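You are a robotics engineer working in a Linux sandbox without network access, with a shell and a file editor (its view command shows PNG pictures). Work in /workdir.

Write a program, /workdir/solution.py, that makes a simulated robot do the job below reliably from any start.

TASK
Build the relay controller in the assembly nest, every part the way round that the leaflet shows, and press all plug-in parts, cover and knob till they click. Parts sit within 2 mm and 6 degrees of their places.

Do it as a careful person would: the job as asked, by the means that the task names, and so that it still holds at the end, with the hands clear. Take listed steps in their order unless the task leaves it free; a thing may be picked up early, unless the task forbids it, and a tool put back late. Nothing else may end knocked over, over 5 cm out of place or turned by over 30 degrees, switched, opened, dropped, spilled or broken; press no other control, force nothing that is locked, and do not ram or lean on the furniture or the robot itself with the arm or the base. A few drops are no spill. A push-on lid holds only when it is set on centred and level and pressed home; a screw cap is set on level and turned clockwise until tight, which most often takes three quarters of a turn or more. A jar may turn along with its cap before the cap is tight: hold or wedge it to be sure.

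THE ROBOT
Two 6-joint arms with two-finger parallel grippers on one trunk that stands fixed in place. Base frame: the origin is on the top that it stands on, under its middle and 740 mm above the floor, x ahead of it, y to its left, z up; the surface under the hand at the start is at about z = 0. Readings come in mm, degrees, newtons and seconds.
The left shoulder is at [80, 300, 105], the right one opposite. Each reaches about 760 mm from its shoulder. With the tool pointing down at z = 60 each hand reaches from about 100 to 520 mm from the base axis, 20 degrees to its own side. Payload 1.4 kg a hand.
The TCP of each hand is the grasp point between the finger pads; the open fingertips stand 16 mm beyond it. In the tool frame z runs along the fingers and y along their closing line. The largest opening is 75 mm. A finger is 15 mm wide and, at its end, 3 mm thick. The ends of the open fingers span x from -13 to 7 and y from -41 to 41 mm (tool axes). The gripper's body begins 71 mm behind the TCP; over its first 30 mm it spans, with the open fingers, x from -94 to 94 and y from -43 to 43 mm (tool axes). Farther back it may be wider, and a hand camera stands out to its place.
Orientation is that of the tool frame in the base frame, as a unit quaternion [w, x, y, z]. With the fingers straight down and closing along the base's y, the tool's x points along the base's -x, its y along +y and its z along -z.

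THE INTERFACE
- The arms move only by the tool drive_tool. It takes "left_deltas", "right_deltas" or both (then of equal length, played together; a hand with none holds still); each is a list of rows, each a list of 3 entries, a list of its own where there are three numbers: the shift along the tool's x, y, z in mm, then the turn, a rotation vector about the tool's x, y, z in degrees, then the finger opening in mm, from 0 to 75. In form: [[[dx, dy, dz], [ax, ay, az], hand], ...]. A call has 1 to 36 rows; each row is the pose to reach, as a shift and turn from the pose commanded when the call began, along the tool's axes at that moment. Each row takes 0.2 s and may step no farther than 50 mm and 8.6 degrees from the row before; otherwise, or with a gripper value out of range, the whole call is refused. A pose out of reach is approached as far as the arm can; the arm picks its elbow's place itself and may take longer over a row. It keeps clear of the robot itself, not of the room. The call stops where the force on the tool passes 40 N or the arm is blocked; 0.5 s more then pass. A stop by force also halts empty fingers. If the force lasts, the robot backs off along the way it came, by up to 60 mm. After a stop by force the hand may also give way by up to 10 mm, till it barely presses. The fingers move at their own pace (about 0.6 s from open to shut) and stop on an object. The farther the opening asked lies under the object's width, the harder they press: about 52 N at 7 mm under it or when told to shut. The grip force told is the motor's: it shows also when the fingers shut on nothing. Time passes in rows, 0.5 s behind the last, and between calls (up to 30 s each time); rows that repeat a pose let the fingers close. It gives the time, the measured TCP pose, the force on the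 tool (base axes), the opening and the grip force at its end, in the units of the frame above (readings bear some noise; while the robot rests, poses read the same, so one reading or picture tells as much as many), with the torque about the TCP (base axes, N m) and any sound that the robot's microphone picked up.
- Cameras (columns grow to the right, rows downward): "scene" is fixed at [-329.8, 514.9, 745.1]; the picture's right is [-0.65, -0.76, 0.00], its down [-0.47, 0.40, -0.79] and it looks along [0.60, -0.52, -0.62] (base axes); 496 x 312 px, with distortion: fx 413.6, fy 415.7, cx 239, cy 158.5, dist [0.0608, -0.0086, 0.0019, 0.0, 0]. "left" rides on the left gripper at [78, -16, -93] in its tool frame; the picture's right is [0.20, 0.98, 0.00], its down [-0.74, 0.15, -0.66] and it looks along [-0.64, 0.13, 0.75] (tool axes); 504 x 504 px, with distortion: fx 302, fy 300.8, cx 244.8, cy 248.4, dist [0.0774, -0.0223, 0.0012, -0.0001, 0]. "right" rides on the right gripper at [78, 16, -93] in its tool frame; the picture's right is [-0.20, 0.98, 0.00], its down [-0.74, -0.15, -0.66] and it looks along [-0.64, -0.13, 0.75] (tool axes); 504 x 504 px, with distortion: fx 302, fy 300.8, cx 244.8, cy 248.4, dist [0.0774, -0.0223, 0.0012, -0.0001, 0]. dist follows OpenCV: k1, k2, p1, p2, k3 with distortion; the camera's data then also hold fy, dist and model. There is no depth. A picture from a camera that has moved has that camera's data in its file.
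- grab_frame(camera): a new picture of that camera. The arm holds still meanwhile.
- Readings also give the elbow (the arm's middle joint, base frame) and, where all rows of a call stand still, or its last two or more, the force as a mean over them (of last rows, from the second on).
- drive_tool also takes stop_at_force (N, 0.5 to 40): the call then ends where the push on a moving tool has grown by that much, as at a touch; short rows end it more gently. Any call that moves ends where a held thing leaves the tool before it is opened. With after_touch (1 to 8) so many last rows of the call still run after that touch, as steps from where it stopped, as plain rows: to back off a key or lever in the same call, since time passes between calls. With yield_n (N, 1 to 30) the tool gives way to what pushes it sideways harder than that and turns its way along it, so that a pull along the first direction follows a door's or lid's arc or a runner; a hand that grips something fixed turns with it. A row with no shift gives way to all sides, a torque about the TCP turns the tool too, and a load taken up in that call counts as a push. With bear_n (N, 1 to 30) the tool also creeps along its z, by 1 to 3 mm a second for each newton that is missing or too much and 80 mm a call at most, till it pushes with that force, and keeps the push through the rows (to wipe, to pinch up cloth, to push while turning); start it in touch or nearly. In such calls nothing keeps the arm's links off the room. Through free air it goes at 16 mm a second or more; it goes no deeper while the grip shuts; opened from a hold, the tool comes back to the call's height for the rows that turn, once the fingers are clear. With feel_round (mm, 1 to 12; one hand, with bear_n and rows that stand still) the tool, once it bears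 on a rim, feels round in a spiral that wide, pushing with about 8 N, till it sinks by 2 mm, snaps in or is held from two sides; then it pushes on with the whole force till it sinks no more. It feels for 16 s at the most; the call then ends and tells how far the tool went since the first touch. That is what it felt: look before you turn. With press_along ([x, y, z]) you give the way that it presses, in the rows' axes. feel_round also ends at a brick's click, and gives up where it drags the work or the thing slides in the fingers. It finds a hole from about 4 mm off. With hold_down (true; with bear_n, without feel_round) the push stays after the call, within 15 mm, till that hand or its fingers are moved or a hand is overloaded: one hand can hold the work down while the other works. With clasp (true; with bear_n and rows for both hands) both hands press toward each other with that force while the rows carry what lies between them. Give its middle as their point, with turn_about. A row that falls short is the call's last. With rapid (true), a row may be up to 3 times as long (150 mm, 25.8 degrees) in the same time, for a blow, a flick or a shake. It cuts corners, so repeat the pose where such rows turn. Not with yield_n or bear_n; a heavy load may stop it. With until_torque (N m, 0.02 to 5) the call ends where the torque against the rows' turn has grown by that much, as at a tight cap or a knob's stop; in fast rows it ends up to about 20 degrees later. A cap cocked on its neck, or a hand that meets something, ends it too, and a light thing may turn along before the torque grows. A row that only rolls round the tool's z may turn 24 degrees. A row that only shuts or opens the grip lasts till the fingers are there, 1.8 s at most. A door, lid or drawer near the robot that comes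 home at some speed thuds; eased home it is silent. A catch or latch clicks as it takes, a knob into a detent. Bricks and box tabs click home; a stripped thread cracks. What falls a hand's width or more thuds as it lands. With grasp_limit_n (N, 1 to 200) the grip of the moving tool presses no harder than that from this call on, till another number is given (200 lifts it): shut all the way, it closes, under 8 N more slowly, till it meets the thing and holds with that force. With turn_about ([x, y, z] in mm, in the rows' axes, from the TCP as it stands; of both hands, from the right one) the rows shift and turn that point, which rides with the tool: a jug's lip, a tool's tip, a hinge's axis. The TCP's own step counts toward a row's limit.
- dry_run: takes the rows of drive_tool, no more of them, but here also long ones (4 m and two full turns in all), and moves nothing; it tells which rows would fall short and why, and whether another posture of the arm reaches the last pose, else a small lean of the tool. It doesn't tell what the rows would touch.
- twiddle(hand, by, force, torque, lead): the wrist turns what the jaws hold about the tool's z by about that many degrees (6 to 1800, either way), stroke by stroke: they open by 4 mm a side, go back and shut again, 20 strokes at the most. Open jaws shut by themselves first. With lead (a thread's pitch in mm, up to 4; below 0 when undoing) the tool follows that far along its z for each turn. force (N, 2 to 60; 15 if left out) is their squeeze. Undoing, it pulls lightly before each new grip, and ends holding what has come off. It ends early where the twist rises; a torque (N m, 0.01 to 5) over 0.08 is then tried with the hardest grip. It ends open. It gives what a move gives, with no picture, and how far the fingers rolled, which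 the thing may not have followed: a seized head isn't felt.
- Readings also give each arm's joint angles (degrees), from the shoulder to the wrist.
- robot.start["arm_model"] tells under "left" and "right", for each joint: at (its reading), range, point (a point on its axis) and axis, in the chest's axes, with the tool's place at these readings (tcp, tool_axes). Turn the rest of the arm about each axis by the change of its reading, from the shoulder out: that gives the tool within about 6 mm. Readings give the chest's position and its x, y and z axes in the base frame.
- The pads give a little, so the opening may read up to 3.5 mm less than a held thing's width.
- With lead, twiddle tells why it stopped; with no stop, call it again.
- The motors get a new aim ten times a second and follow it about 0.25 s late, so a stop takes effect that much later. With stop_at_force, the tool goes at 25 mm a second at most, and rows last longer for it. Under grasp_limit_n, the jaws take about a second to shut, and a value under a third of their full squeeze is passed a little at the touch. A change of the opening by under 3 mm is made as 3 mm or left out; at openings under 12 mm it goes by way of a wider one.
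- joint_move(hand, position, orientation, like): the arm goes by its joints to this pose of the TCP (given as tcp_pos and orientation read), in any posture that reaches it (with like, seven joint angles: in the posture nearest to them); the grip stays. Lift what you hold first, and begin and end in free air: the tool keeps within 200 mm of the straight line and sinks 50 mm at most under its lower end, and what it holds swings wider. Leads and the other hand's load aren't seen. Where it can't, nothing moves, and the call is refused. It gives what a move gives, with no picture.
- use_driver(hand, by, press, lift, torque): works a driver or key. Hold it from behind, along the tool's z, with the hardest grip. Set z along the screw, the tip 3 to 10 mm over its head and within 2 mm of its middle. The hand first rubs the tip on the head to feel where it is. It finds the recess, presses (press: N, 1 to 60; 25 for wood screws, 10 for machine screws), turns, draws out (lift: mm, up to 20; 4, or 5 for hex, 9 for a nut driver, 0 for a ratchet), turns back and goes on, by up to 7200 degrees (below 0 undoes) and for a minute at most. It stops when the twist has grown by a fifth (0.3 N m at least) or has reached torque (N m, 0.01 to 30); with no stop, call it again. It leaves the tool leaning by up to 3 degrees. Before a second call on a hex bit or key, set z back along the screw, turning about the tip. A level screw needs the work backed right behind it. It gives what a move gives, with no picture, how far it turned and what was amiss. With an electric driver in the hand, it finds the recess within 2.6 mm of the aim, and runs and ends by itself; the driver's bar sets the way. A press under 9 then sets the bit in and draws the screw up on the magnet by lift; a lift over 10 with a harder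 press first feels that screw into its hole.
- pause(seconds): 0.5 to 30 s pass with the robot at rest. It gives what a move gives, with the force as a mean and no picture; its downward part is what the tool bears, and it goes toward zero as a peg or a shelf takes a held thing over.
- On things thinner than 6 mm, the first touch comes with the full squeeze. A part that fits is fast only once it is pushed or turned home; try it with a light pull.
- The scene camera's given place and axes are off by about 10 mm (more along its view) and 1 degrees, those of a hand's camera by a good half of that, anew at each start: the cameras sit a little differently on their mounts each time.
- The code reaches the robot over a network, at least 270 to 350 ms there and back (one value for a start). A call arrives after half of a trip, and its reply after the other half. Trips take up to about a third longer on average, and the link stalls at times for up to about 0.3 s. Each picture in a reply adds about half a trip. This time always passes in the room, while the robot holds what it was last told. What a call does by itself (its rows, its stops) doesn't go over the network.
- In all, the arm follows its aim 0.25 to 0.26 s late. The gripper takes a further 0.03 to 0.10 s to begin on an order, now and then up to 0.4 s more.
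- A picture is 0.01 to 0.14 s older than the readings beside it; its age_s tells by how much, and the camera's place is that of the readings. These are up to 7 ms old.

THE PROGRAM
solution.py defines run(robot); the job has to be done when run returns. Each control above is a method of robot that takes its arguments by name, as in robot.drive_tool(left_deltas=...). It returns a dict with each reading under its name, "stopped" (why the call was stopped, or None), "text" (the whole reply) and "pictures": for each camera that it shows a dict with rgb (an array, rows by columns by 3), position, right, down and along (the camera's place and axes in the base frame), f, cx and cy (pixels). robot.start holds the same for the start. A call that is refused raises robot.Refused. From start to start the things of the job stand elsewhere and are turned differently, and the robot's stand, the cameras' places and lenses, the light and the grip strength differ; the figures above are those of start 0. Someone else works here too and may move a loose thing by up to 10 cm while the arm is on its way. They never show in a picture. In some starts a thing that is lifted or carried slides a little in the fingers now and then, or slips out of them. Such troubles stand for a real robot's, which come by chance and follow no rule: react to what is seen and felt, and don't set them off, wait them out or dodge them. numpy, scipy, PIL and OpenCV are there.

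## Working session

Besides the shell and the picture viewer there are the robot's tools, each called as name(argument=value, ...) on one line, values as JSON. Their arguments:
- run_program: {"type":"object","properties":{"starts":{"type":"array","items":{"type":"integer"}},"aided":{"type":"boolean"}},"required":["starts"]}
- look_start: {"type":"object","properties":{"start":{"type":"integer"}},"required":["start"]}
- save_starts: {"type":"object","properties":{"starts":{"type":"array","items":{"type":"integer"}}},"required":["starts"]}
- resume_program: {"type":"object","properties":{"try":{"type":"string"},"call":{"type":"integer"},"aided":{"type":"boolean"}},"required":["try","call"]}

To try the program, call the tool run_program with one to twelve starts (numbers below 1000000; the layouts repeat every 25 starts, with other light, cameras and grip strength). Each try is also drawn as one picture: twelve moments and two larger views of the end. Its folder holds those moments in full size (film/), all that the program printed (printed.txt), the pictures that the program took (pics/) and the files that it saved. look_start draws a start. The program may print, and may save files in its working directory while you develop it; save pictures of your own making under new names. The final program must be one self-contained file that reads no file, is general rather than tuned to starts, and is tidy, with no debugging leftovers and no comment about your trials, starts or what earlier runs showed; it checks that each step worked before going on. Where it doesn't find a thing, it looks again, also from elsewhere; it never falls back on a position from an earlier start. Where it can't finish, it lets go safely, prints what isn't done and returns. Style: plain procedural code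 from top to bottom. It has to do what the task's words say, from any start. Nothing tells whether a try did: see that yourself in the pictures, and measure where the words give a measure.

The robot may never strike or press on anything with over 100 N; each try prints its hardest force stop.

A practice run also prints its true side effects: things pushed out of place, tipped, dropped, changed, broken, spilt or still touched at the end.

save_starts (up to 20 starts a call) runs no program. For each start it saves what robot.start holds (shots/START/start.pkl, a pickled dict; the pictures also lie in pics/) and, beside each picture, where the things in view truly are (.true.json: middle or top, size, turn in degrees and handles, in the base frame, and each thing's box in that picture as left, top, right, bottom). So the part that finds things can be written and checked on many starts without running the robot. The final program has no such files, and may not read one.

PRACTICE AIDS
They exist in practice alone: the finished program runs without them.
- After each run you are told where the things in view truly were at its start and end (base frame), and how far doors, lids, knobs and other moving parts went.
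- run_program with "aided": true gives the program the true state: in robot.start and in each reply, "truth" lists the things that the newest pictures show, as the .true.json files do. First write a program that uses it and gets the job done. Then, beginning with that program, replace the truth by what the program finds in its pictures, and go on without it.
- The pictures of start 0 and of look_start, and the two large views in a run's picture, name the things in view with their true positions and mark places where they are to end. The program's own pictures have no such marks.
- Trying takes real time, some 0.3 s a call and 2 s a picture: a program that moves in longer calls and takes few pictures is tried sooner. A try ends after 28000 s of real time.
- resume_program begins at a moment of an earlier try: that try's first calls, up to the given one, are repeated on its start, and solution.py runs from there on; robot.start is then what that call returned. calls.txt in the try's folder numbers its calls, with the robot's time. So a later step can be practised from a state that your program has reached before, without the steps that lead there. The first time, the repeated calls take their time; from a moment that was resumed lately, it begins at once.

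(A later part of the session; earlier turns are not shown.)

```bash
cd /workdir; python3 -c "
from PIL import Image
for k in range(3):
    W=Image.new('RGB',(496*3,312*3))
    for i in range(9):
        n=k*9+i
        try:
            im=Image.open(f'shots/{n}/pics/000_scene.png')
        except: continue
        W.paste(im,((i%3)*496,(i//3)*312))
    W.save(f'v/m{k}.png')
"
python3 - <<'E'
import json
for n in list(range(27))+[50]:
    th={}
    L=[]
    for c in ['scene','left','right']:
        for t in json.load(open(f'/workdir/shots/{n}/pics/000_{c}.true.json'))['things']:
            k=(t['name'],tuple(t['centre']))
            if k not in th: th[k]=t
    print('---',n)
    for t in th.values():
        print('  ',t['name'].ljust(26),t['centre'],t['size'],t['yaw'],t['tilt'],t['foot_top_z'],{k:v for k,v in t.items() if k not in('name','centre','size','yaw','tilt','foot_top_z','box')} or '')
E
```

```text
--- 0
   dark grey housing base     [164.0, 83.0, 7.0] [213.0, 56.0, 14.0] 46.0 0 [0.0, 14.0] 
   blue main board            [350.0, 210.0, 13.0] [192.0, 44.0, 27.0] -90.0 0 [0.0, 27.0] 
   yellow plug-in relay       [393.0, 7.0, 7.0] [13.0, 29.0, 30.0] -144.0 90 [0.0, 13.0] 
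   teal plug-in relay         [355.0, -190.0, 13.0] [13.0, 29.0, 30.0] 0.0 76 [-1.0, 27.0] 
   yellow plug-in relay       [411.0, -112.0, 7.0] [13.0, 29.0, 30.0] 19.0 90 [0.0, 13.0] 
   red fuse carrier           [311.0, -173.0, 23.0] [10.0, 32.0, 27.0] 170.0 8 [7.0, 39.0] 
   green terminal plug        [175.0, -241.0, 7.0] [13.0, 31.0, 27.0] -100.0 90 [0.0, 13.0] 
   orange terminal plug       [461.0, -321.0, 7.0] [13.0, 24.0, 27.0] 106.0 90 [0.0, 13.0] 
   small display board        [401.0, -479.0, 18.0] [40.0, 44.0, 35.0] -52.0 0 [0.0, 35.0] 
   pale grey housing cover    [560.0, 268.0, 20.0] [204.0, 56.0, 39.0] 42.0 0 [0.0, 39.0] 
   black knob                 [128.0, -157.0, 8.0] [20.0, 20.0, 16.0] 67.0 0 [0.0, 16.0] 
   foam kit tray              [300.0, -340.0, 7.0] [176.0, 112.0, 14.0] -90.0 0 [0.0, 14.0] 
   controller leaflet         [616.0, -87.0, 133.0] [420.0, 193.0, 265.0] -89.0 0 [0.0, 265.0] 
   finished goods bin         [635.0, -570.0, 30.0] [150.0, 110.0, 60.0] -90.0 0 [0.0, 60.0] 
--- 1
   dark grey housing base     [185.0, 88.0, 7.0] [213.0, 56.0, 14.0] 103.0 0 [0.0, 14.0] 
   blue main board            [415.0, 311.0, 13.0] [192.0, 44.0, 27.0] -67.0 0 [0.0, 27.0] 
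   yellow plug-in relay       [436.0, 4.0, 7.0] [13.0, 29.0, 30.0] 46.0 90 [0.0, 13.0] 
   teal plug-in relay         [407.0, -114.0, 7.0] [13.0, 29.0, 30.0] 126.0 90 [0.0, 13.0] 
   yellow plug-in relay       [173.0, -144.0, 7.0] [13.0, 29.0, 30.0] 173.0 90 [0.0, 13.0] 
   red fuse carrier           [317.0, -268.0, 5.0] [10.0, 32.0, 27.0] -72.0 90 [0.0, 10.0] 
   orange terminal plug       [491.0, -123.0, 7.0] [13.0, 24.0, 27.0] 33.0 90 [0.0, 13.0] 
   small display board        [469.0, -204.0, 18.0] [40.0, 44.0, 35.0] -98.0 0 [0.0, 35.0] 
   pale grey housing cover    [207.0, 366.0, 20.0] [204.0, 56.0, 39.0] -95.0 0 [0.0, 39.0] 
   black knob                 [400.0, 55.0, 8.0] [20.0, 20.0, 16.0] -98.0 0 [0.0, 16.0] 
   foam kit tray              [300.0, -140.0, 7.0] [176.0, 112.0, 14.0] -90.0 0 [0.0, 14.0] 
   controller leaflet         [618.0, 150.0, 133.0] [420.0, 193.0, 265.0] -89.0 0 [0.0, 265.0] 
   finished goods bin         [635.0, -370.0, 30.0] [150.0, 110.0, 60.0] -90.0 0 [0.0, 60.0] 
--- 2
   dark grey housing base     [335.0, 432.0, 7.0] [213.0, 56.0, 14.0] -48.0 0 [0.0, 14.0] 
   blue main board            [533.0, 203.0, 13.0] [192.0, 44.0, 27.0] -131.0 0 [0.0, 27.0] 
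   yellow plug-in relay       [289.0, -78.0, 7.0] [13.0, 29.0, 30.0] 79.0 90 [0.0, 13.0] 
   teal plug-in relay         [382.0, 147.0, 15.0] [13.0, 29.0, 30.0] 154.0 90 [8.0, 21.0] 
   yellow plug-in relay       [327.0, 182.0, 13.0] [13.0, 29.0, 30.0] 135.0 106 [0.0, 25.0] 
   red fuse carrier           [94.0, -117.0, 5.0] [10.0, 32.0, 27.0] 123.0 90 [0.0, 10.0] 
   green terminal plug        [355.0, -36.0, 7.0] [13.0, 31.0, 27.0] 73.0 90 [0.0, 13.0] 
   orange terminal plug       [229.0, -256.0, 7.0] [13.0, 24.0, 27.0] -93.0 90 [0.0, 13.0] 
   small display board        [344.0, -206.0, 18.0] [40.0, 44.0, 35.0] -69.0 0 [0.0, 35.0] 
   pale grey housing cover    [775.0, 286.0, 20.0] [204.0, 56.0, 39.0] 28.0 0 [0.0, 39.0] 
   black knob                 [300.0, -170.0, 8.0] [20.0, 20.0, 16.0] -177.0 0 [0.0, 16.0] 
   finished goods bin         [258.0, -428.0, 30.0] [150.0, 110.0, 60.0] -135.0 0 [0.0, 60.0] 
   foam kit tray              [184.0, -28.0, 7.0] [176.0, 112.0, 14.0] -135.0 0 [0.0, 14.0] 
   controller leaflet         [589.0, -45.0, 133.0] [420.0, 193.0, 265.0] -135.0 0 [0.0, 265.0] 
--- 3
   dark grey housing base     [332.0, 391.0, 7.0] [213.0, 56.0, 14.0] 33.0 0 [0.0, 14.0] 
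   blue main board            [620.0, 334.0, 13.0] [192.0, 44.0, 27.0] -134.0 0 [0.0, 27.0] 
   yellow plug-in relay       [432.0, 141.0, 13.0] [13.0, 29.0, 30.0] -45.0 104 [0.0, 25.0] 
   teal plug-in relay         [112.0, 195.0, 7.0] [13.0, 29.0, 30.0] -114.0 90 [0.0, 13.0] 
   yellow plug-in relay       [422.0, 32.0, 7.0] [13.0, 29.0, 30.0] -22.0 90 [0.0, 13.0] 
   red fuse carrier           [384.0, 193.0, 13.0] [10.0, 32.0, 27.0] 10.0 90 [8.0, 18.0] 
   green terminal plug        [481.0, 171.0, 7.0] [13.0, 31.0, 27.0] 68.0 90 [0.0, 13.0] 
   orange terminal plug       [179.0, 222.0, 7.0] [13.0, 24.0, 27.0] 126.0 90 [0.0, 13.0] 
   small display board        [238.0, -136.0, 18.0] [40.0, 44.0, 35.0] 35.0 0 [0.0, 35.0] 
   pale grey housing cover    [772.0, 282.0, 20.0] [204.0, 56.0, 39.0] -105.0 0 [0.0, 39.0] 
   black knob                 [231.0, -240.0, 8.0] [20.0, 20.0, 16.0] -138.0 0 [0.0, 16.0] 
   finished goods bin         [258.0, -428.0, 30.0] [150.0, 110.0, 60.0] -135.0 0 [0.0, 60.0] 
   foam kit tray              [184.0, -28.0, 7.0] [176.0, 112.0, 14.0] -135.0 0 [0.0, 14.0] 
   controller leaflet         [556.0, -34.0, 133.0] [420.0, 193.0, 265.0] -134.0 0 [0.0, 265.0] 
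--- 4
   dark grey housing base     [262.0, 307.0, 7.0] [213.0, 56.0, 14.0] -151.0 0 [0.0, 14.0] 
   blue main board            [650.0, 398.0, 13.0] [192.0, 44.0, 27.0] 31.0 0 [0.0, 27.0] 
   yellow plug-in relay       [478.0, 70.0, 7.0] [13.0, 29.0, 30.0] -149.0 90 [0.0, 13.0] 
   teal plug-in relay         [154.0, 111.0, 7.0] [13.0, 29.0, 30.0] 127.0 90 [0.0, 13.0] 
   yellow plug-in relay       [346.0, -22.0, 7.0] [13.0, 29.0, 30.0] 66.0 90 [0.0, 13.0] 
   green terminal plug        [258.0, 72.0, 7.0] [13.0, 31.0, 27.0] -46.0 90 [0.0, 13.0] 
   orange terminal plug       [212.0, 138.0, 7.0] [13.0, 24.0, 27.0] 153.0 90 [0.0, 13.0] 
   small display board        [255.0, -130.0, 18.0] [40.0, 44.0, 35.0] 49.0 0 [0.0, 35.0] 
   pale grey housing cover    [614.0, 201.0, 20.0] [204.0, 56.0, 39.0] -137.0 0 [0.0, 39.0] 
   black knob                 [396.0, 67.0, 8.0] [20.0, 20.0, 16.0] 161.0 0 [0.0, 16.0] 
   finished goods bin         [258.0, -428.0, 30.0] [150.0, 110.0, 60.0] -135.0 0 [0.0, 60.0] 
   foam kit tray              [184.0, -28.0, 7.0] [176.0, 112.0, 14.0] -135.0 0 [0.0, 14.0] 
   controller leaflet         [582.0, -45.0, 133.0] [420.0, 193.0, 265.0] -135.0 0 [0.0, 265.0] 
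--- 5
   dark grey housing base     [176.0, 234.0, 7.0] [213.0, 56.0, 14.0] -97.0 0 [0.0, 14.0] 
   blue main board            [312.0, 523.0, 13.0] [192.0, 44.0, 27.0] 93.0 0 [0.0, 27.0] 
   yellow plug-in relay       [416.0, -163.0, 7.0] [13.0, 29.0, 30.0] -137.0 90 [0.0, 13.0] 
   teal plug-in relay         [248.0, 115.0, 11.0] [13.0, 29.0, 30.0] 180.0 86 [0.0, 23.0] 
   yellow plug-in relay       [539.0, -121.0, 7.0] [13.0, 29.0, 30.0] -6.0 90 [0.0, 13.0] 
   red fuse carrier           [306.0, 277.0, 13.0] [10.0, 32.0, 27.0] 27.0 90 [8.0, 18.0] 
   green terminal plug        [397.0, 278.0, 7.0] [13.0, 31.0, 27.0] 92.0 90 [0.0, 13.0] 
   orange terminal plug       [423.0, 42.0, 7.0] [13.0, 24.0, 27.0] -3.0 90 [0.0, 13.0] 
   small display board        [171.0, 54.0, 18.0] [40.0, 44.0, 35.0] 82.0 0 [0.0, 35.0] 
   pale grey housing cover    [518.0, 521.0, 20.0] [204.0, 56.0, 39.0] -25.0 0 [0.0, 39.0] 
   black knob                 [118.0, 51.0, 8.0] [20.0, 20.0, 16.0] 75.0 0 [0.0, 16.0] 
   controller leaflet         [614.0, 168.0, 133.0] [420.0, 193.0, 265.0] -92.0 0 [0.0, 265.0] 
   finished goods bin         [635.0, -270.0, 30.0] [150.0, 110.0, 60.0] -90.0 0 [0.0, 60.0] 
   foam kit tray              [300.0, -40.0, 7.0] [176.0, 112.0, 14.0] -90.0 0 [0.0, 14.0] 
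--- 6
   dark grey housing base     [169.0, 72.0, 7.0] [213.0, 56.0, 14.0] 62.0 0 [0.0, 14.0] 
   blue main board            [399.0, 302.0, 13.0] [192.0, 44.0, 27.0] -175.0 0 [0.0, 27.0] 
   yellow plug-in relay       [541.0, -394.0, 7.0] [13.0, 29.0, 30.0] 125.0 90 [0.0, 13.0] 
   teal plug-in relay         [479.0, -275.0, 7.0] [13.0, 29.0, 30.0] -79.0 90 [0.0, 13.0] 
   yellow plug-in relay       [441.0, -105.0, 7.0] [13.0, 29.0, 30.0] 23.0 90 [0.0, 13.0] 
   red fuse carrier           [396.0, -291.0, 5.0] [10.0, 32.0, 27.0] 93.0 90 [0.0, 10.0] 
   green terminal plug        [117.0, -143.0, 7.0] [13.0, 31.0, 27.0] 73.0 90 [0.0, 13.0] 
   orange terminal plug       [284.0, -529.0, 7.0] [13.0, 24.0, 27.0] 99.0 90 [0.0, 13.0] 
   small display board        [412.0, -449.0, 18.0] [40.0, 44.0, 35.0] 40.0 0 [0.0, 35.0] 
   pale grey housing cover    [386.0, 130.0, 20.0] [204.0, 56.0, 39.0] 6.0 0 [0.0, 39.0] 
   black knob                 [364.0, -197.0, 8.0] [20.0, 20.0, 16.0] 63.0 0 [0.0, 16.0] 
   foam kit tray              [300.0, -340.0, 7.0] [176.0, 112.0, 14.0] -90.0 0 [0.0, 14.0] 
   controller leaflet         [622.0, -68.0, 133.0] [420.0, 193.0, 265.0] -90.0 0 [0.0, 265.0] 
   finished goods bin         [635.0, -570.0, 30.0] [150.0, 110.0, 60.0] -90.0 0 [0.0, 60.0] 
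--- 7
   dark grey housing base     [445.0, 426.0, 7.0] [213.0, 56.0, 14.0] -121.0 0 [0.0, 14.0] 
   blue main board            [584.0, 308.0, 13.0] [192.0, 44.0, 27.0] -132.0 0 [0.0, 27.0] 
   yellow plug-in relay       [340.0, 7.0, 7.0] [13.0, 29.0, 30.0] -104.0 90 [0.0, 13.0] 
   teal plug-in relay         [186.0, -179.0, 7.0] [13.0, 29.0, 30.0] -98.0 90 [0.0, 13.0] 
   yellow plug-in relay       [500.0, 150.0, 7.0] [13.0, 29.0, 30.0] -17.0 90 [0.0, 13.0] 
   red fuse carrier           [429.0, 91.0, 5.0] [10.0, 32.0, 27.0] 162.0 90 [0.0, 10.0] 
   green terminal plug        [310.0, 274.0, 7.0] [13.0, 31.0, 27.0] 148.0 90 [0.0, 13.0] 
   orange terminal plug       [290.0, -107.0, 7.0] [13.0, 24.0, 27.0] 141.0 90 [0.0, 13.0] 
   small display board        [236.0, 195.0, 18.0] [40.0, 44.0, 35.0] -55.0 0 [0.0, 35.0] 
   pale grey housing cover    [768.0, 303.0, 20.0] [204.0, 56.0, 39.0] 7.0 0 [0.0, 39.0] 
   black knob                 [249.0, -171.0, 8.0] [20.0, 20.0, 16.0] -50.0 0 [0.0, 16.0] 
   finished goods bin         [258.0, -428.0, 30.0] [150.0, 110.0, 60.0] -135.0 0 [0.0, 60.0] 
   foam kit tray              [184.0, -28.0, 7.0] [176.0, 112.0, 14.0] -135.0 0 [0.0, 14.0] 
   controller leaflet         [567.0, -41.0, 133.0] [420.0, 193.0, 265.0] -136.0 0 [0.0, 265.0] 
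--- 8
   dark grey housing base     [485.0, 452.0, 7.0] [213.0, 56.0, 14.0] -81.0 0 [0.0, 14.0] 
   blue main board            [590.0, 286.0, 13.0] [192.0, 44.0, 27.0] -134.0 0 [0.0, 27.0] 
   yellow plug-in relay       [391.0, 162.0, 15.0] [13.0, 29.0, 30.0] 168.0 90 [8.0, 21.0] 
   teal plug-in relay         [349.0, 206.0, 12.0] [13.0, 29.0, 30.0] 135.0 106 [0.0, 24.0] 
   yellow plug-in relay       [438.0, 74.0, 7.0] [13.0, 29.0, 30.0] -103.0 90 [0.0, 13.0] 
   red fuse carrier           [52.0, -92.0, 5.0] [10.0, 32.0, 27.0] 126.0 90 [0.0, 10.0] 
   green terminal plug        [234.0, -153.0, 7.0] [13.0, 31.0, 27.0] -73.0 90 [0.0, 13.0] 
   orange terminal plug       [201.0, 132.0, 7.0] [13.0, 24.0, 27.0] -135.0 90 [0.0, 13.0] 
   small display board        [379.0, 14.0, 18.0] [40.0, 44.0, 35.0] -153.0 0 [0.0, 35.0] 
   pale grey housing cover    [799.0, 255.0, 20.0] [204.0, 56.0, 39.0] 148.0 0 [0.0, 39.0] 
   black knob                 [272.0, 157.0, 8.0] [20.0, 20.0, 16.0] 45.0 0 [0.0, 16.0] 
   finished goods bin         [258.0, -428.0, 30.0] [150.0, 110.0, 60.0] -135.0 0 [0.0, 60.0] 
   foam kit tray              [184.0, -28.0, 7.0] [176.0, 112.0, 14.0] -135.0 0 [0.0, 14.0] 
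   controller leaflet         [563.0, -60.0, 133.0] [420.0, 193.0, 265.0] -136.0 0 [0.0, 265.0] 
--- 9
   dark grey housing base     [233.0, 141.0, 7.0] [213.0, 56.0, 14.0] -125.0 0 [0.0, 14.0] 
   blue main board            [242.0, -224.0, 13.0] [192.0, 44.0, 27.0] -171.0 0 [0.0, 27.0] 
   yellow plug-in relay       [421.0, -190.0, 15.0] [13.0, 29.0, 30.0] -59.0 90 [8.0, 21.0] 
   teal plug-in relay         [761.0, -308.0, 7.0] [13.0, 29.0, 30.0] 55.0 90 [0.0, 13.0] 
   yellow plug-in relay       [473.0, -471.0, 7.0] [13.0, 29.0, 30.0] 21.0 90 [0.0, 13.0] 
   red fuse carrier           [448.0, -345.0, 5.0] [10.0, 32.0, 27.0] -44.0 90 [0.0, 10.0] 
   green terminal plug        [359.0, -320.0, 7.0] [13.0, 31.0, 27.0] -81.0 90 [0.0, 13.0] 
   orange terminal plug       [534.0, -196.0, 7.0] [13.0, 24.0, 27.0] 34.0 90 [0.0, 13.0] 
   small display board        [781.0, -450.0, 18.0] [40.0, 44.0, 35.0] -87.0 0 [0.0, 35.0] 
   pale grey housing cover    [335.0, -16.0, 20.0] [204.0, 56.0, 39.0] -180.0 0 [0.0, 39.0] 
   black knob                 [744.0, -120.0, 8.0] [20.0, 20.0, 16.0] -59.0 0 [0.0, 16.0] 
   foam kit tray              [594.0, -382.0, 7.0] [176.0, 112.0, 14.0] -45.0 0 [0.0, 14.0] 
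   controller leaflet         [574.0, 59.0, 133.0] [420.0, 193.0, 265.0] -42.0 0 [0.0, 265.0] 
   rework bin                 [60.0, 626.0, 30.0] [150.0, 110.0, 60.0] -45.0 0 [0.0, 60.0] 
--- 10
   dark grey housing base     [317.0, 247.0, 7.0] [213.0, 56.0, 14.0] 64.0 0 [0.0, 14.0] 
   blue main board            [454.0, 461.0, 13.0] [192.0, 44.0, 27.0] -15.0 0 [0.0, 27.0] 
   yellow plug-in relay       [410.0, 188.0, 15.0] [13.0, 29.0, 30.0] 158.0 90 [8.0, 21.0] 
   teal plug-in relay         [394.0, 99.0, 12.0] [13.0, 29.0, 30.0] -46.0 109 [0.0, 24.0] 
   yellow plug-in relay       [424.0, 15.0, 7.0] [13.0, 29.0, 30.0] -9.0 90 [0.0, 13.0] 
   green terminal plug        [482.0, 124.0, 7.0] [13.0, 31.0, 27.0] 105.0 90 [0.0, 13.0] 
   orange terminal plug       [242.0, -248.0, 7.0] [13.0, 24.0, 27.0] 72.0 90 [0.0, 13.0] 
   small display board        [381.0, -48.0, 18.0] [40.0, 44.0, 35.0] 34.0 0 [0.0, 35.0] 
   pale grey housing cover    [622.0, 215.0, 20.0] [204.0, 56.0, 39.0] -124.0 0 [0.0, 39.0] 
   black knob                 [311.0, -157.0, 8.0] [20.0, 20.0, 16.0] 44.0 0 [0.0, 16.0] 
   finished goods bin         [258.0, -428.0, 30.0] [150.0, 110.0, 60.0] -135.0 0 [0.0, 60.0] 
   foam kit tray              [184.0, -28.0, 7.0] [176.0, 112.0, 14.0] -135.0 0 [0.0, 14.0] 
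   controller leaflet         [612.0, -36.0, 133.0] [420.0, 193.0, 265.0] -134.0 0 [0.0, 265.0] 
--- 11
   dark grey housing base     [166.0, 37.0, 7.0] [213.0, 56.0, 14.0] -114.0 0 [0.0, 14.0] 
   blue main board            [288.0, 227.0, 13.0] [192.0, 44.0, 27.0] -85.0 0 [0.0, 27.0] 
   teal plug-in relay         [432.0, -484.0, 7.0] [13.0, 29.0, 30.0] -96.0 90 [0.0, 13.0] 
   yellow plug-in relay       [398.0, -368.0, 7.0] [13.0, 29.0, 30.0] -12.0 90 [0.0, 13.0] 
   red fuse carrier           [201.0, -197.0, 5.0] [10.0, 32.0, 27.0] 126.0 90 [0.0, 10.0] 
   green terminal plug        [220.0, -122.0, 7.0] [13.0, 31.0, 27.0] -43.0 90 [0.0, 13.0] 
   orange terminal plug       [98.0, -115.0, 7.0] [13.0, 24.0, 27.0] -68.0 90 [0.0, 13.0] 
   small display board        [423.0, -269.0, 18.0] [40.0, 44.0, 35.0] -145.0 0 [0.0, 35.0] 
   pale grey housing cover    [456.0, 218.0, 20.0] [204.0, 56.0, 39.0] -92.0 0 [0.0, 39.0] 
   black knob                 [417.0, -45.0, 8.0] [20.0, 20.0, 16.0] -46.0 0 [0.0, 16.0] 
   foam kit tray              [300.0, -340.0, 7.0] [176.0, 112.0, 14.0] -90.0 0 [0.0, 14.0] 
   controller leaflet         [609.0, -29.0, 133.0] [420.0, 193.0, 265.0] -91.0 0 [0.0, 265.0] 
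< truncated lines 176-240 >
...    [6.0, 97.0, 7.0] [13.0, 29.0, 30.0] -180.0 90 [0.0, 13.0] 
   yellow plug-in relay       [412.0, -3.0, 7.0] [13.0, 29.0, 30.0] 89.0 90 [0.0, 13.0] 
   red fuse carrier           [283.0, 252.0, 5.0] [10.0, 32.0, 27.0] -81.0 90 [0.0, 10.0] 
   green terminal plug        [291.0, -73.0, 7.0] [13.0, 31.0, 27.0] 16.0 90 [0.0, 13.0] 
   orange terminal plug       [327.0, -11.0, 7.0] [13.0, 24.0, 27.0] 173.0 90 [0.0, 13.0] 
   small display board        [481.0, 114.0, 18.0] [40.0, 44.0, 35.0] 152.0 0 [0.0, 35.0] 
   pale grey housing cover    [665.0, 295.0, 20.0] [204.0, 56.0, 39.0] -148.0 0 [0.0, 39.0] 
   black knob                 [188.0, -171.0, 8.0] [20.0, 20.0, 16.0] -100.0 0 [0.0, 16.0] 
   finished goods bin         [258.0, -428.0, 30.0] [150.0, 110.0, 60.0] -135.0 0 [0.0, 60.0] 
   foam kit tray              [184.0, -28.0, 7.0] [176.0, 112.0, 14.0] -135.0 0 [0.0, 14.0] 
   controller leaflet         [580.0, -54.0, 133.0] [420.0, 193.0, 265.0] -136.0 0 [0.0, 265.0] 
--- 17
   dark grey housing base     [366.0, 347.0, 7.0] [213.0, 56.0, 14.0] 167.0 0 [0.0, 14.0] 
   blue main board            [637.0, 308.0, 13.0] [192.0, 44.0, 27.0] -146.0 0 [0.0, 27.0] 
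   yellow plug-in relay       [338.0, 125.0, 15.0] [13.0, 29.0, 30.0] 3.0 90 [8.0, 21.0] 
   teal plug-in relay         [477.0, 125.0, 7.0] [13.0, 29.0, 30.0] 130.0 90 [0.0, 13.0] 
   yellow plug-in relay       [185.0, 122.0, 7.0] [13.0, 29.0, 30.0] 72.0 90 [0.0, 13.0] 
   red fuse carrier           [295.0, -84.0, 5.0] [10.0, 32.0, 27.0] -42.0 90 [0.0, 10.0] 
   green terminal plug        [430.0, 64.0, 7.0] [13.0, 31.0, 27.0] -120.0 90 [0.0, 13.0] 
   orange terminal plug       [342.0, -51.0, 7.0] [13.0, 24.0, 27.0] -128.0 90 [0.0, 13.0] 
   small display board        [398.0, -15.0, 18.0] [40.0, 44.0, 35.0] -53.0 0 [0.0, 35.0] 
   pale grey housing cover    [805.0, 235.0, 20.0] [204.0, 56.0, 39.0] 69.0 0 [0.0, 39.0] 
   black knob                 [252.0, 115.0, 8.0] [20.0, 20.0, 16.0] 140.0 0 [0.0, 16.0] 
   finished goods bin         [258.0, -428.0, 30.0] [150.0, 110.0, 60.0] -135.0 0 [0.0, 60.0] 
   foam kit tray              [184.0, -28.0, 7.0] [176.0, 112.0, 14.0] -135.0 0 [0.0, 14.0] 
   controller leaflet         [558.0, -88.0, 133.0] [420.0, 193.0, 265.0] -133.0 0 [0.0, 265.0] 
--- 18
   dark grey housing base     [475.0, 429.0, 7.0] [213.0, 56.0, 14.0] -63.0 0 [0.0, 14.0] 
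   blue main board            [618.0, 335.0, 13.0] [192.0, 44.0, 27.0] 46.0 0 [0.0, 27.0] 
   yellow plug-in relay       [406.0, 61.0, 7.0] [13.0, 29.0, 30.0] 38.0 90 [0.0, 13.0] 
   teal plug-in relay         [344.0, -226.0, 7.0] [13.0, 29.0, 30.0] 24.0 90 [0.0, 13.0] 
   yellow plug-in relay       [250.0, 7.0, 7.0] [13.0, 29.0, 30.0] 140.0 90 [0.0, 13.0] 
   red fuse carrier           [363.0, -66.0, 5.0] [10.0, 32.0, 27.0] -141.0 90 [0.0, 10.0] 
   green terminal plug        [529.0, 171.0, 7.0] [13.0, 31.0, 27.0] 33.0 90 [0.0, 13.0] 
   orange terminal plug       [23.0, 97.0, 7.0] [13.0, 24.0, 27.0] -47.0 90 [0.0, 13.0] 
   small display board        [322.0, 269.0, 18.0] [40.0, 44.0, 35.0] -30.0 0 [0.0, 35.0] 
   pale grey housing cover    [783.0, 263.0, 20.0] [204.0, 56.0, 39.0] -149.0 0 [0.0, 39.0] 
   black knob                 [230.0, -191.0, 8.0] [20.0, 20.0, 16.0] 71.0 0 [0.0, 16.0] 
   finished goods bin         [258.0, -428.0, 30.0] [150.0, 110.0, 60.0] -135.0 0 [0.0, 60.0] 
   foam kit tray              [167.0, -80.0, 7.0] [176.0, 112.0, 14.0] -136.0 0 [0.0, 14.0] 
   controller leaflet         [607.0, -57.0, 133.0] [420.0, 193.0, 265.0] -135.0 0 [0.0, 265.0] 
--- 19
   dark grey housing base     [169.0, 77.0, 7.0] [213.0, 56.0, 14.0] 88.0 0 [0.0, 14.0] 
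   blue main board            [327.0, 427.0, 13.0] [192.0, 44.0, 27.0] -65.0 0 [0.0, 27.0] 
   yellow plug-in relay       [421.0, 234.0, 7.0] [13.0, 29.0, 30.0] 60.0 90 [0.0, 13.0] 
   teal plug-in relay         [243.0, 91.0, 10.0] [13.0, 29.0, 30.0] -180.0 84 [-1.0, 22.0] 
   yellow plug-in relay       [392.0, 101.0, 7.0] [13.0, 29.0, 30.0] -13.0 90 [0.0, 13.0] 
   red fuse carrier           [360.0, -299.0, 5.0] [10.0, 32.0, 27.0] 38.0 90 [0.0, 10.0] 
   green terminal plug        [466.0, -157.0, 7.0] [13.0, 31.0, 27.0] -56.0 90 [0.0, 13.0] 
   orange terminal plug       [255.0, -341.0, 7.0] [13.0, 24.0, 27.0] 135.0 90 [0.0, 13.0] 
   small display board        [491.0, -232.0, 18.0] [40.0, 44.0, 35.0] 40.0 0 [0.0, 35.0] 
   pale grey housing cover    [445.0, 451.0, 20.0] [204.0, 56.0, 39.0] 97.0 0 [0.0, 39.0] 
   black knob                 [205.0, -126.0, 8.0] [20.0, 20.0, 16.0] -136.0 0 [0.0, 16.0] 
   foam kit tray              [300.0, -140.0, 7.0] [176.0, 112.0, 14.0] -90.0 0 [0.0, 14.0] 
   controller leaflet         [588.0, 109.0, 133.0] [420.0, 193.0, 265.0] -91.0 0 [0.0, 265.0] 
   finished goods bin         [635.0, -370.0, 30.0] [150.0, 110.0, 60.0] -90.0 0 [0.0, 60.0] 
--- 20
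   dark grey housing base     [178.0, 241.0, 7.0] [213.0, 56.0, 14.0] -79.0 0 [0.0, 14.0] 
   blue main board            [338.0, 288.0, 13.0] [192.0, 44.0, 27.0] -90.0 0 [0.0, 27.0] 
   yellow plug-in relay       [572.0, -299.0, 7.0] [13.0, 29.0, 30.0] -69.0 90 [0.0, 13.0] 
   yellow plug-in relay       [94.0, -82.0, 7.0] [13.0, 29.0, 30.0] 5.0 90 [0.0, 13.0] 
   red fuse carrier           [92.0, -146.0, 5.0] [10.0, 32.0, 27.0] 103.0 90 [0.0, 10.0] 
   green terminal plug        [437.0, -168.0, 7.0] [13.0, 31.0, 27.0] 133.0 90 [0.0, 13.0] 
   orange terminal plug       [150.0, -243.0, 7.0] [13.0, 24.0, 27.0] 85.0 90 [0.0, 13.0] 
   small display board        [152.0, 17.0, 18.0] [40.0, 44.0, 35.0] 69.0 0 [0.0, 35.0] 
   pale grey housing cover    [455.0, 220.0, 20.0] [204.0, 56.0, 39.0] 89.0 0 [0.0, 39.0] 
   black knob                 [343.0, -111.0, 8.0] [20.0, 20.0, 16.0] 95.0 0 [0.0, 16.0] 
   foam kit tray              [300.0, -240.0, 7.0] [176.0, 112.0, 14.0] -90.0 0 [0.0, 14.0] 
   finished goods bin         [635.0, -470.0, 30.0] [150.0, 110.0, 60.0] -90.0 0 [0.0, 60.0] 
   controller leaflet         [608.0, 17.0, 133.0] [420.0, 193.0, 265.0] -89.0 0 [0.0, 265.0] 
--- 21
   dark grey housing base     [296.0, 404.0, 7.0] [213.0, 56.0, 14.0] -47.0 0 [0.0, 14.0] 
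   blue main board            [576.0, 290.0, 13.0] [192.0, 44.0, 27.0] 48.0 0 [0.0, 27.0] 
   yellow plug-in relay       [410.0, 62.0, 7.0] [13.0, 29.0, 30.0] -169.0 90 [0.0, 13.0] 
   yellow plug-in relay       [69.0, -158.0, 7.0] [13.0, 29.0, 30.0] -130.0 90 [0.0, 13.0] 
   red fuse carrier           [98.0, -121.0, 5.0] [10.0, 32.0, 27.0] -128.0 90 [0.0, 10.0] 
   green terminal plug        [343.0, -14.0, 7.0] [13.0, 31.0, 27.0] 54.0 90 [0.0, 13.0] 
   orange terminal plug       [296.0, -118.0, 7.0] [13.0, 24.0, 27.0] -145.0 90 [0.0, 13.0] 
   small display board        [203.0, 146.0, 18.0] [40.0, 44.0, 35.0] 78.0 0 [0.0, 35.0] 
   pale grey housing cover    [797.0, 282.0, 20.0] [204.0, 56.0, 39.0] 102.0 0 [0.0, 39.0] 
   black knob                 [237.0, -108.0, 8.0] [20.0, 20.0, 16.0] -161.0 0 [0.0, 16.0] 
   finished goods bin         [258.0, -428.0, 30.0] [150.0, 110.0, 60.0] -135.0 0 [0.0, 60.0] 
   foam kit tray              [184.0, -28.0, 7.0] [176.0, 112.0, 14.0] -135.0 0 [0.0, 14.0] 
   controller leaflet         [589.0, -50.0, 133.0] [420.0, 193.0, 265.0] -132.0 0 [0.0, 265.0] 
--- 22
   dark grey housing base     [149.0, 143.0, 7.0] [213.0, 56.0, 14.0] 170.0 0 [0.0, 14.0] 
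   blue main board            [350.0, 210.0, 13.0] [192.0, 44.0, 27.0] -90.0 0 [0.0, 27.0] 
   yellow plug-in relay       [512.0, -471.0, 7.0] [13.0, 29.0, 30.0] -48.0 90 [0.0, 13.0] 
   teal plug-in relay         [458.0, -30.0, 7.0] [13.0, 29.0, 30.0] 63.0 90 [0.0, 13.0] 
   yellow plug-in relay       [418.0, -112.0, 7.0] [13.0, 29.0, 30.0] 76.0 90 [0.0, 13.0] 
   red fuse carrier           [378.0, -51.0, 5.0] [10.0, 32.0, 27.0] -38.0 90 [0.0, 10.0] 
   green terminal plug        [399.0, 6.0, 7.0] [13.0, 31.0, 27.0] -2.0 90 [0.0, 13.0] 
   orange terminal plug       [388.0, -496.0, 7.0] [13.0, 24.0, 27.0] 7.0 90 [0.0, 13.0] 
   small display board        [417.0, -394.0, 18.0] [40.0, 44.0, 35.0] -166.0 0 [0.0, 35.0] 
   pale grey housing cover    [495.0, 267.0, 20.0] [204.0, 56.0, 39.0] -131.0 0 [0.0, 39.0] 
   black knob                 [216.0, -142.0, 8.0] [20.0, 20.0, 16.0] 37.0 0 [0.0, 16.0] 
   foam kit tray              [300.0, -340.0, 7.0] [176.0, 112.0, 14.0] -90.0 0 [0.0, 14.0] 
   controller leaflet         [602.0, -113.0, 133.0] [420.0, 193.0, 265.0] -88.0 0 [0.0, 265.0] 
   finished goods bin         [635.0, -570.0, 30.0] [150.0, 110.0, 60.0] -90.0 0 [0.0, 60.0] 
--- 23
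   dark grey housing base     [177.0, 160.0, 7.0] [213.0, 56.0, 14.0] 90.0 0 [0.0, 14.0] 
   blue main board            [355.0, 194.0, 13.0] [192.0, 44.0, 27.0] 104.0 0 [0.0, 27.0] 
   yellow plug-in relay       [316.0, -488.0, 7.0] [13.0, 29.0, 30.0] 5.0 90 [0.0, 13.0] 
   teal plug-in relay         [434.0, -232.0, 7.0] [13.0, 29.0, 30.0] 88.0 90 [0.0, 13.0] 
   yellow plug-in relay       [404.0, -499.0, 7.0] [13.0, 29.0, 30.0] 152.0 90 [0.0, 13.0] 
   red fuse carrier           [318.0, -32.0, 13.0] [10.0, 32.0, 27.0] -26.0 90 [8.0, 18.0] 
   green terminal plug        [163.0, -87.0, 7.0] [13.0, 31.0, 27.0] -32.0 90 [0.0, 13.0] 
   orange terminal plug       [256.0, -277.0, 7.0] [13.0, 24.0, 27.0] 52.0 90 [0.0, 13.0] 
   small display board        [416.0, -366.0, 18.0] [40.0, 44.0, 35.0] 118.0 0 [0.0, 35.0] 
   pale grey housing cover    [530.0, 239.0, 20.0] [204.0, 56.0, 39.0] -72.0 0 [0.0, 39.0] 
   black knob                 [405.0, -289.0, 8.0] [20.0, 20.0, 16.0] -27.0 0 [0.0, 16.0] 
   controller leaflet         [601.0, -165.0, 133.0] [420.0, 193.0, 265.0] -91.0 0 [0.0, 265.0] 
   foam kit tray              [188.0, -335.0, 7.0] [176.0, 112.0, 14.0] -85.0 0 [0.0, 14.0] 
   finished goods bin         [635.0, -570.0, 30.0] [150.0, 110.0, 60.0] -90.0 0 [0.0, 60.0] 
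--- 24
   dark grey housing base     [436.0, 465.0, 7.0] [213.0, 56.0, 14.0] 38.0 0 [0.0, 14.0] 
   blue main board            [571.0, 339.0, 13.0] [192.0, 44.0, 27.0] -129.0 0 [0.0, 27.0] 
   yellow plug-in relay       [424.0, 201.0, 15.0] [13.0, 29.0, 30.0] 26.0 90 [8.0, 21.0] 
   teal plug-in relay         [418.0, 72.0, 7.0] [13.0, 29.0, 30.0] -45.0 90 [0.0, 13.0] 
   yellow plug-in relay       [83.0, 151.0, 7.0] [13.0, 29.0, 30.0] -152.0 90 [0.0, 13.0] 
   red fuse carrier           [314.0, -96.0, 5.0] [10.0, 32.0, 27.0] -108.0 90 [0.0, 10.0] 
   green terminal plug        [364.0, -219.0, 7.0] [13.0, 31.0, 27.0] -50.0 90 [0.0, 13.0] 
   orange terminal plug       [456.0, 12.0, 7.0] [13.0, 24.0, 27.0] -169.0 90 [0.0, 13.0] 
   small display board        [497.0, 108.0, 18.0] [40.0, 44.0, 35.0] 25.0 0 [0.0, 35.0] 
   pale grey housing cover    [752.0, 252.0, 20.0] [204.0, 56.0, 39.0] -141.0 0 [0.0, 39.0] 
   black knob                 [258.0, -192.0, 8.0] [20.0, 20.0, 16.0] 171.0 0 [0.0, 16.0] 
   finished goods bin         [258.0, -428.0, 30.0] [150.0, 110.0, 60.0] -135.0 0 [0.0, 60.0] 
   foam kit tray              [184.0, -28.0, 7.0] [176.0, 112.0, 14.0] -135.0 0 [0.0, 14.0] 
   controller leaflet         [575.0, -67.0, 133.0] [420.0, 193.0, 265.0] -137.0 0 [0.0, 265.0] 
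--- 25
   dark grey housing base     [164.0, 83.0, 7.0] [213.0, 56.0, 14.0] 46.0 0 [0.0, 14.0] 
   blue main board            [350.0, 210.0, 13.0] [192.0, 44.0, 27.0] -90.0 0 [0.0, 27.0] 
   yellow plug-in relay       [393.0, 7.0, 7.0] [13.0, 29.0, 30.0] -144.0 90 [0.0, 13.0] 
   teal plug-in relay         [355.0, -190.0, 13.0] [13.0, 29.0, 30.0] 0.0 76 [-1.0, 27.0] 
   yellow plug-in relay       [411.0, -112.0, 7.0] [13.0, 29.0, 30.0] 19.0 90 [0.0, 13.0] 
   red fuse carrier           [311.0, -173.0, 23.0] [10.0, 32.0, 27.0] 170.0 8 [7.0, 39.0] 
   green terminal plug        [175.0, -241.0, 7.0] [13.0, 31.0, 27.0] -100.0 90 [0.0, 13.0] 
   orange terminal plug       [461.0, -321.0, 7.0] [13.0, 24.0, 27.0] 106.0 90 [0.0, 13.0] 
   small display board        [401.0, -479.0, 18.0] [40.0, 44.0, 35.0] -52.0 0 [0.0, 35.0] 
   pale grey housing cover    [560.0, 268.0, 20.0] [204.0, 56.0, 39.0] 42.0 0 [0.0, 39.0] 
   black knob                 [128.0, -157.0, 8.0] [20.0, 20.0, 16.0] 67.0 0 [0.0, 16.0] 
   foam kit tray              [300.0, -340.0, 7.0] [176.0, 112.0, 14.0] -90.0 0 [0.0, 14.0] 
   controller leaflet         [616.0, -87.0, 133.0] [420.0, 193.0, 265.0] -89.0 0 [0.0, 265.0] 
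   finished goods bin         [635.0, -570.0, 30.0] [150.0, 110.0, 60.0] -90.0 0 [0.0, 60.0] 
--- 26
   dark grey housing base     [185.0, 88.0, 7.0] [213.0, 56.0, 14.0] 103.0 0 [0.0, 14.0] 
   blue main board            [415.0, 311.0, 13.0] [192.0, 44.0, 27.0] -67.0 0 [0.0, 27.0] 
   yellow plug-in relay       [436.0, 4.0, 7.0] [13.0, 29.0, 30.0] 46.0 90 [0.0, 13.0] 
   teal plug-in relay         [407.0, -114.0, 7.0] [13.0, 29.0, 30.0] 126.0 90 [0.0, 13.0] 
   yellow plug-in relay       [173.0, -144.0, 7.0] [13.0, 29.0, 30.0] 173.0 90 [0.0, 13.0] 
   red fuse carrier           [317.0, -268.0, 5.0] [10.0, 32.0, 27.0] -72.0 90 [0.0, 10.0] 
   green terminal plug        [242.0, -269.0, 7.0] [13.0, 31.0, 27.0] 77.0 90 [0.0, 13.0] 
   orange terminal plug       [491.0, -123.0, 7.0] [13.0, 24.0, 27.0] 33.0 90 [0.0, 13.0] 
   small display board        [469.0, -204.0, 18.0] [40.0, 44.0, 35.0] -98.0 0 [0.0, 35.0] 
   pale grey housing cover    [207.0, 366.0, 20.0] [204.0, 56.0, 39.0] -95.0 0 [0.0, 39.0] 
   black knob                 [400.0, 55.0, 8.0] [20.0, 20.0, 16.0] -98.0 0 [0.0, 16.0] 
   foam kit tray              [300.0, -140.0, 7.0] [176.0, 112.0, 14.0] -90.0 0 [0.0, 14.0] 
   controller leaflet         [618.0, 150.0, 133.0] [420.0, 193.0, 265.0] -89.0 0 [0.0, 265.0] 
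   finished goods bin         [635.0, -370.0, 30.0] [150.0, 110.0, 60.0] -90.0 0 [0.0, 60.0] 
--- 50
   dark grey housing base     [164.0, 83.0, 7.0] [213.0, 56.0, 14.0] 46.0 0 [0.0, 14.0] 
   blue main board            [350.0, 210.0, 13.0] [192.0, 44.0, 27.0] -90.0 0 [0.0, 27.0] 
   teal plug-in relay         [355.0, -190.0, 13.0] [13.0, 29.0, 30.0] 0.0 76 [-1.0, 27.0] 
   yellow plug-in relay       [411.0, -112.0, 7.0] [13.0, 29.0, 30.0] 19.0 90 [0.0, 13.0] 
   red fuse carrier           [311.0, -173.0, 23.0] [10.0, 32.0, 27.0] 170.0 8 [7.0, 39.0] 
   green terminal plug        [175.0, -241.0, 7.0] [13.0, 31.0, 27.0] -100.0 90 [0.0, 13.0] 
   orange terminal plug       [461.0, -321.0, 7.0] [13.0, 24.0, 27.0] 106.0 90 [0.0, 13.0] 
   small display board        [401.0, -479.0, 18.0] [40.0, 44.0, 35.0] -52.0 0 [0.0, 35.0] 
   pale grey housing cover    [560.0, 268.0, 20.0] [204.0, 56.0, 39.0] 42.0 0 [0.0, 39.0] 
   black knob                 [128.0, -157.0, 8.0] [20.0, 20.0, 16.0] 67.0 0 [0.0, 16.0] 
   foam kit tray              [300.0, -340.0, 7.0] [176.0, 112.0, 14.0] -90.0 0 [0.0, 14.0] 
   controller leaflet         [616.0, -87.0, 133.0] [420.0, 193.0, 265.0] -89.0 0 [0.0, 265.0] 
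   finished goods bin         [635.0, -570.0, 30.0] [150.0, 110.0, 60.0] -90.0 0 [0.0, 60.0] 
```

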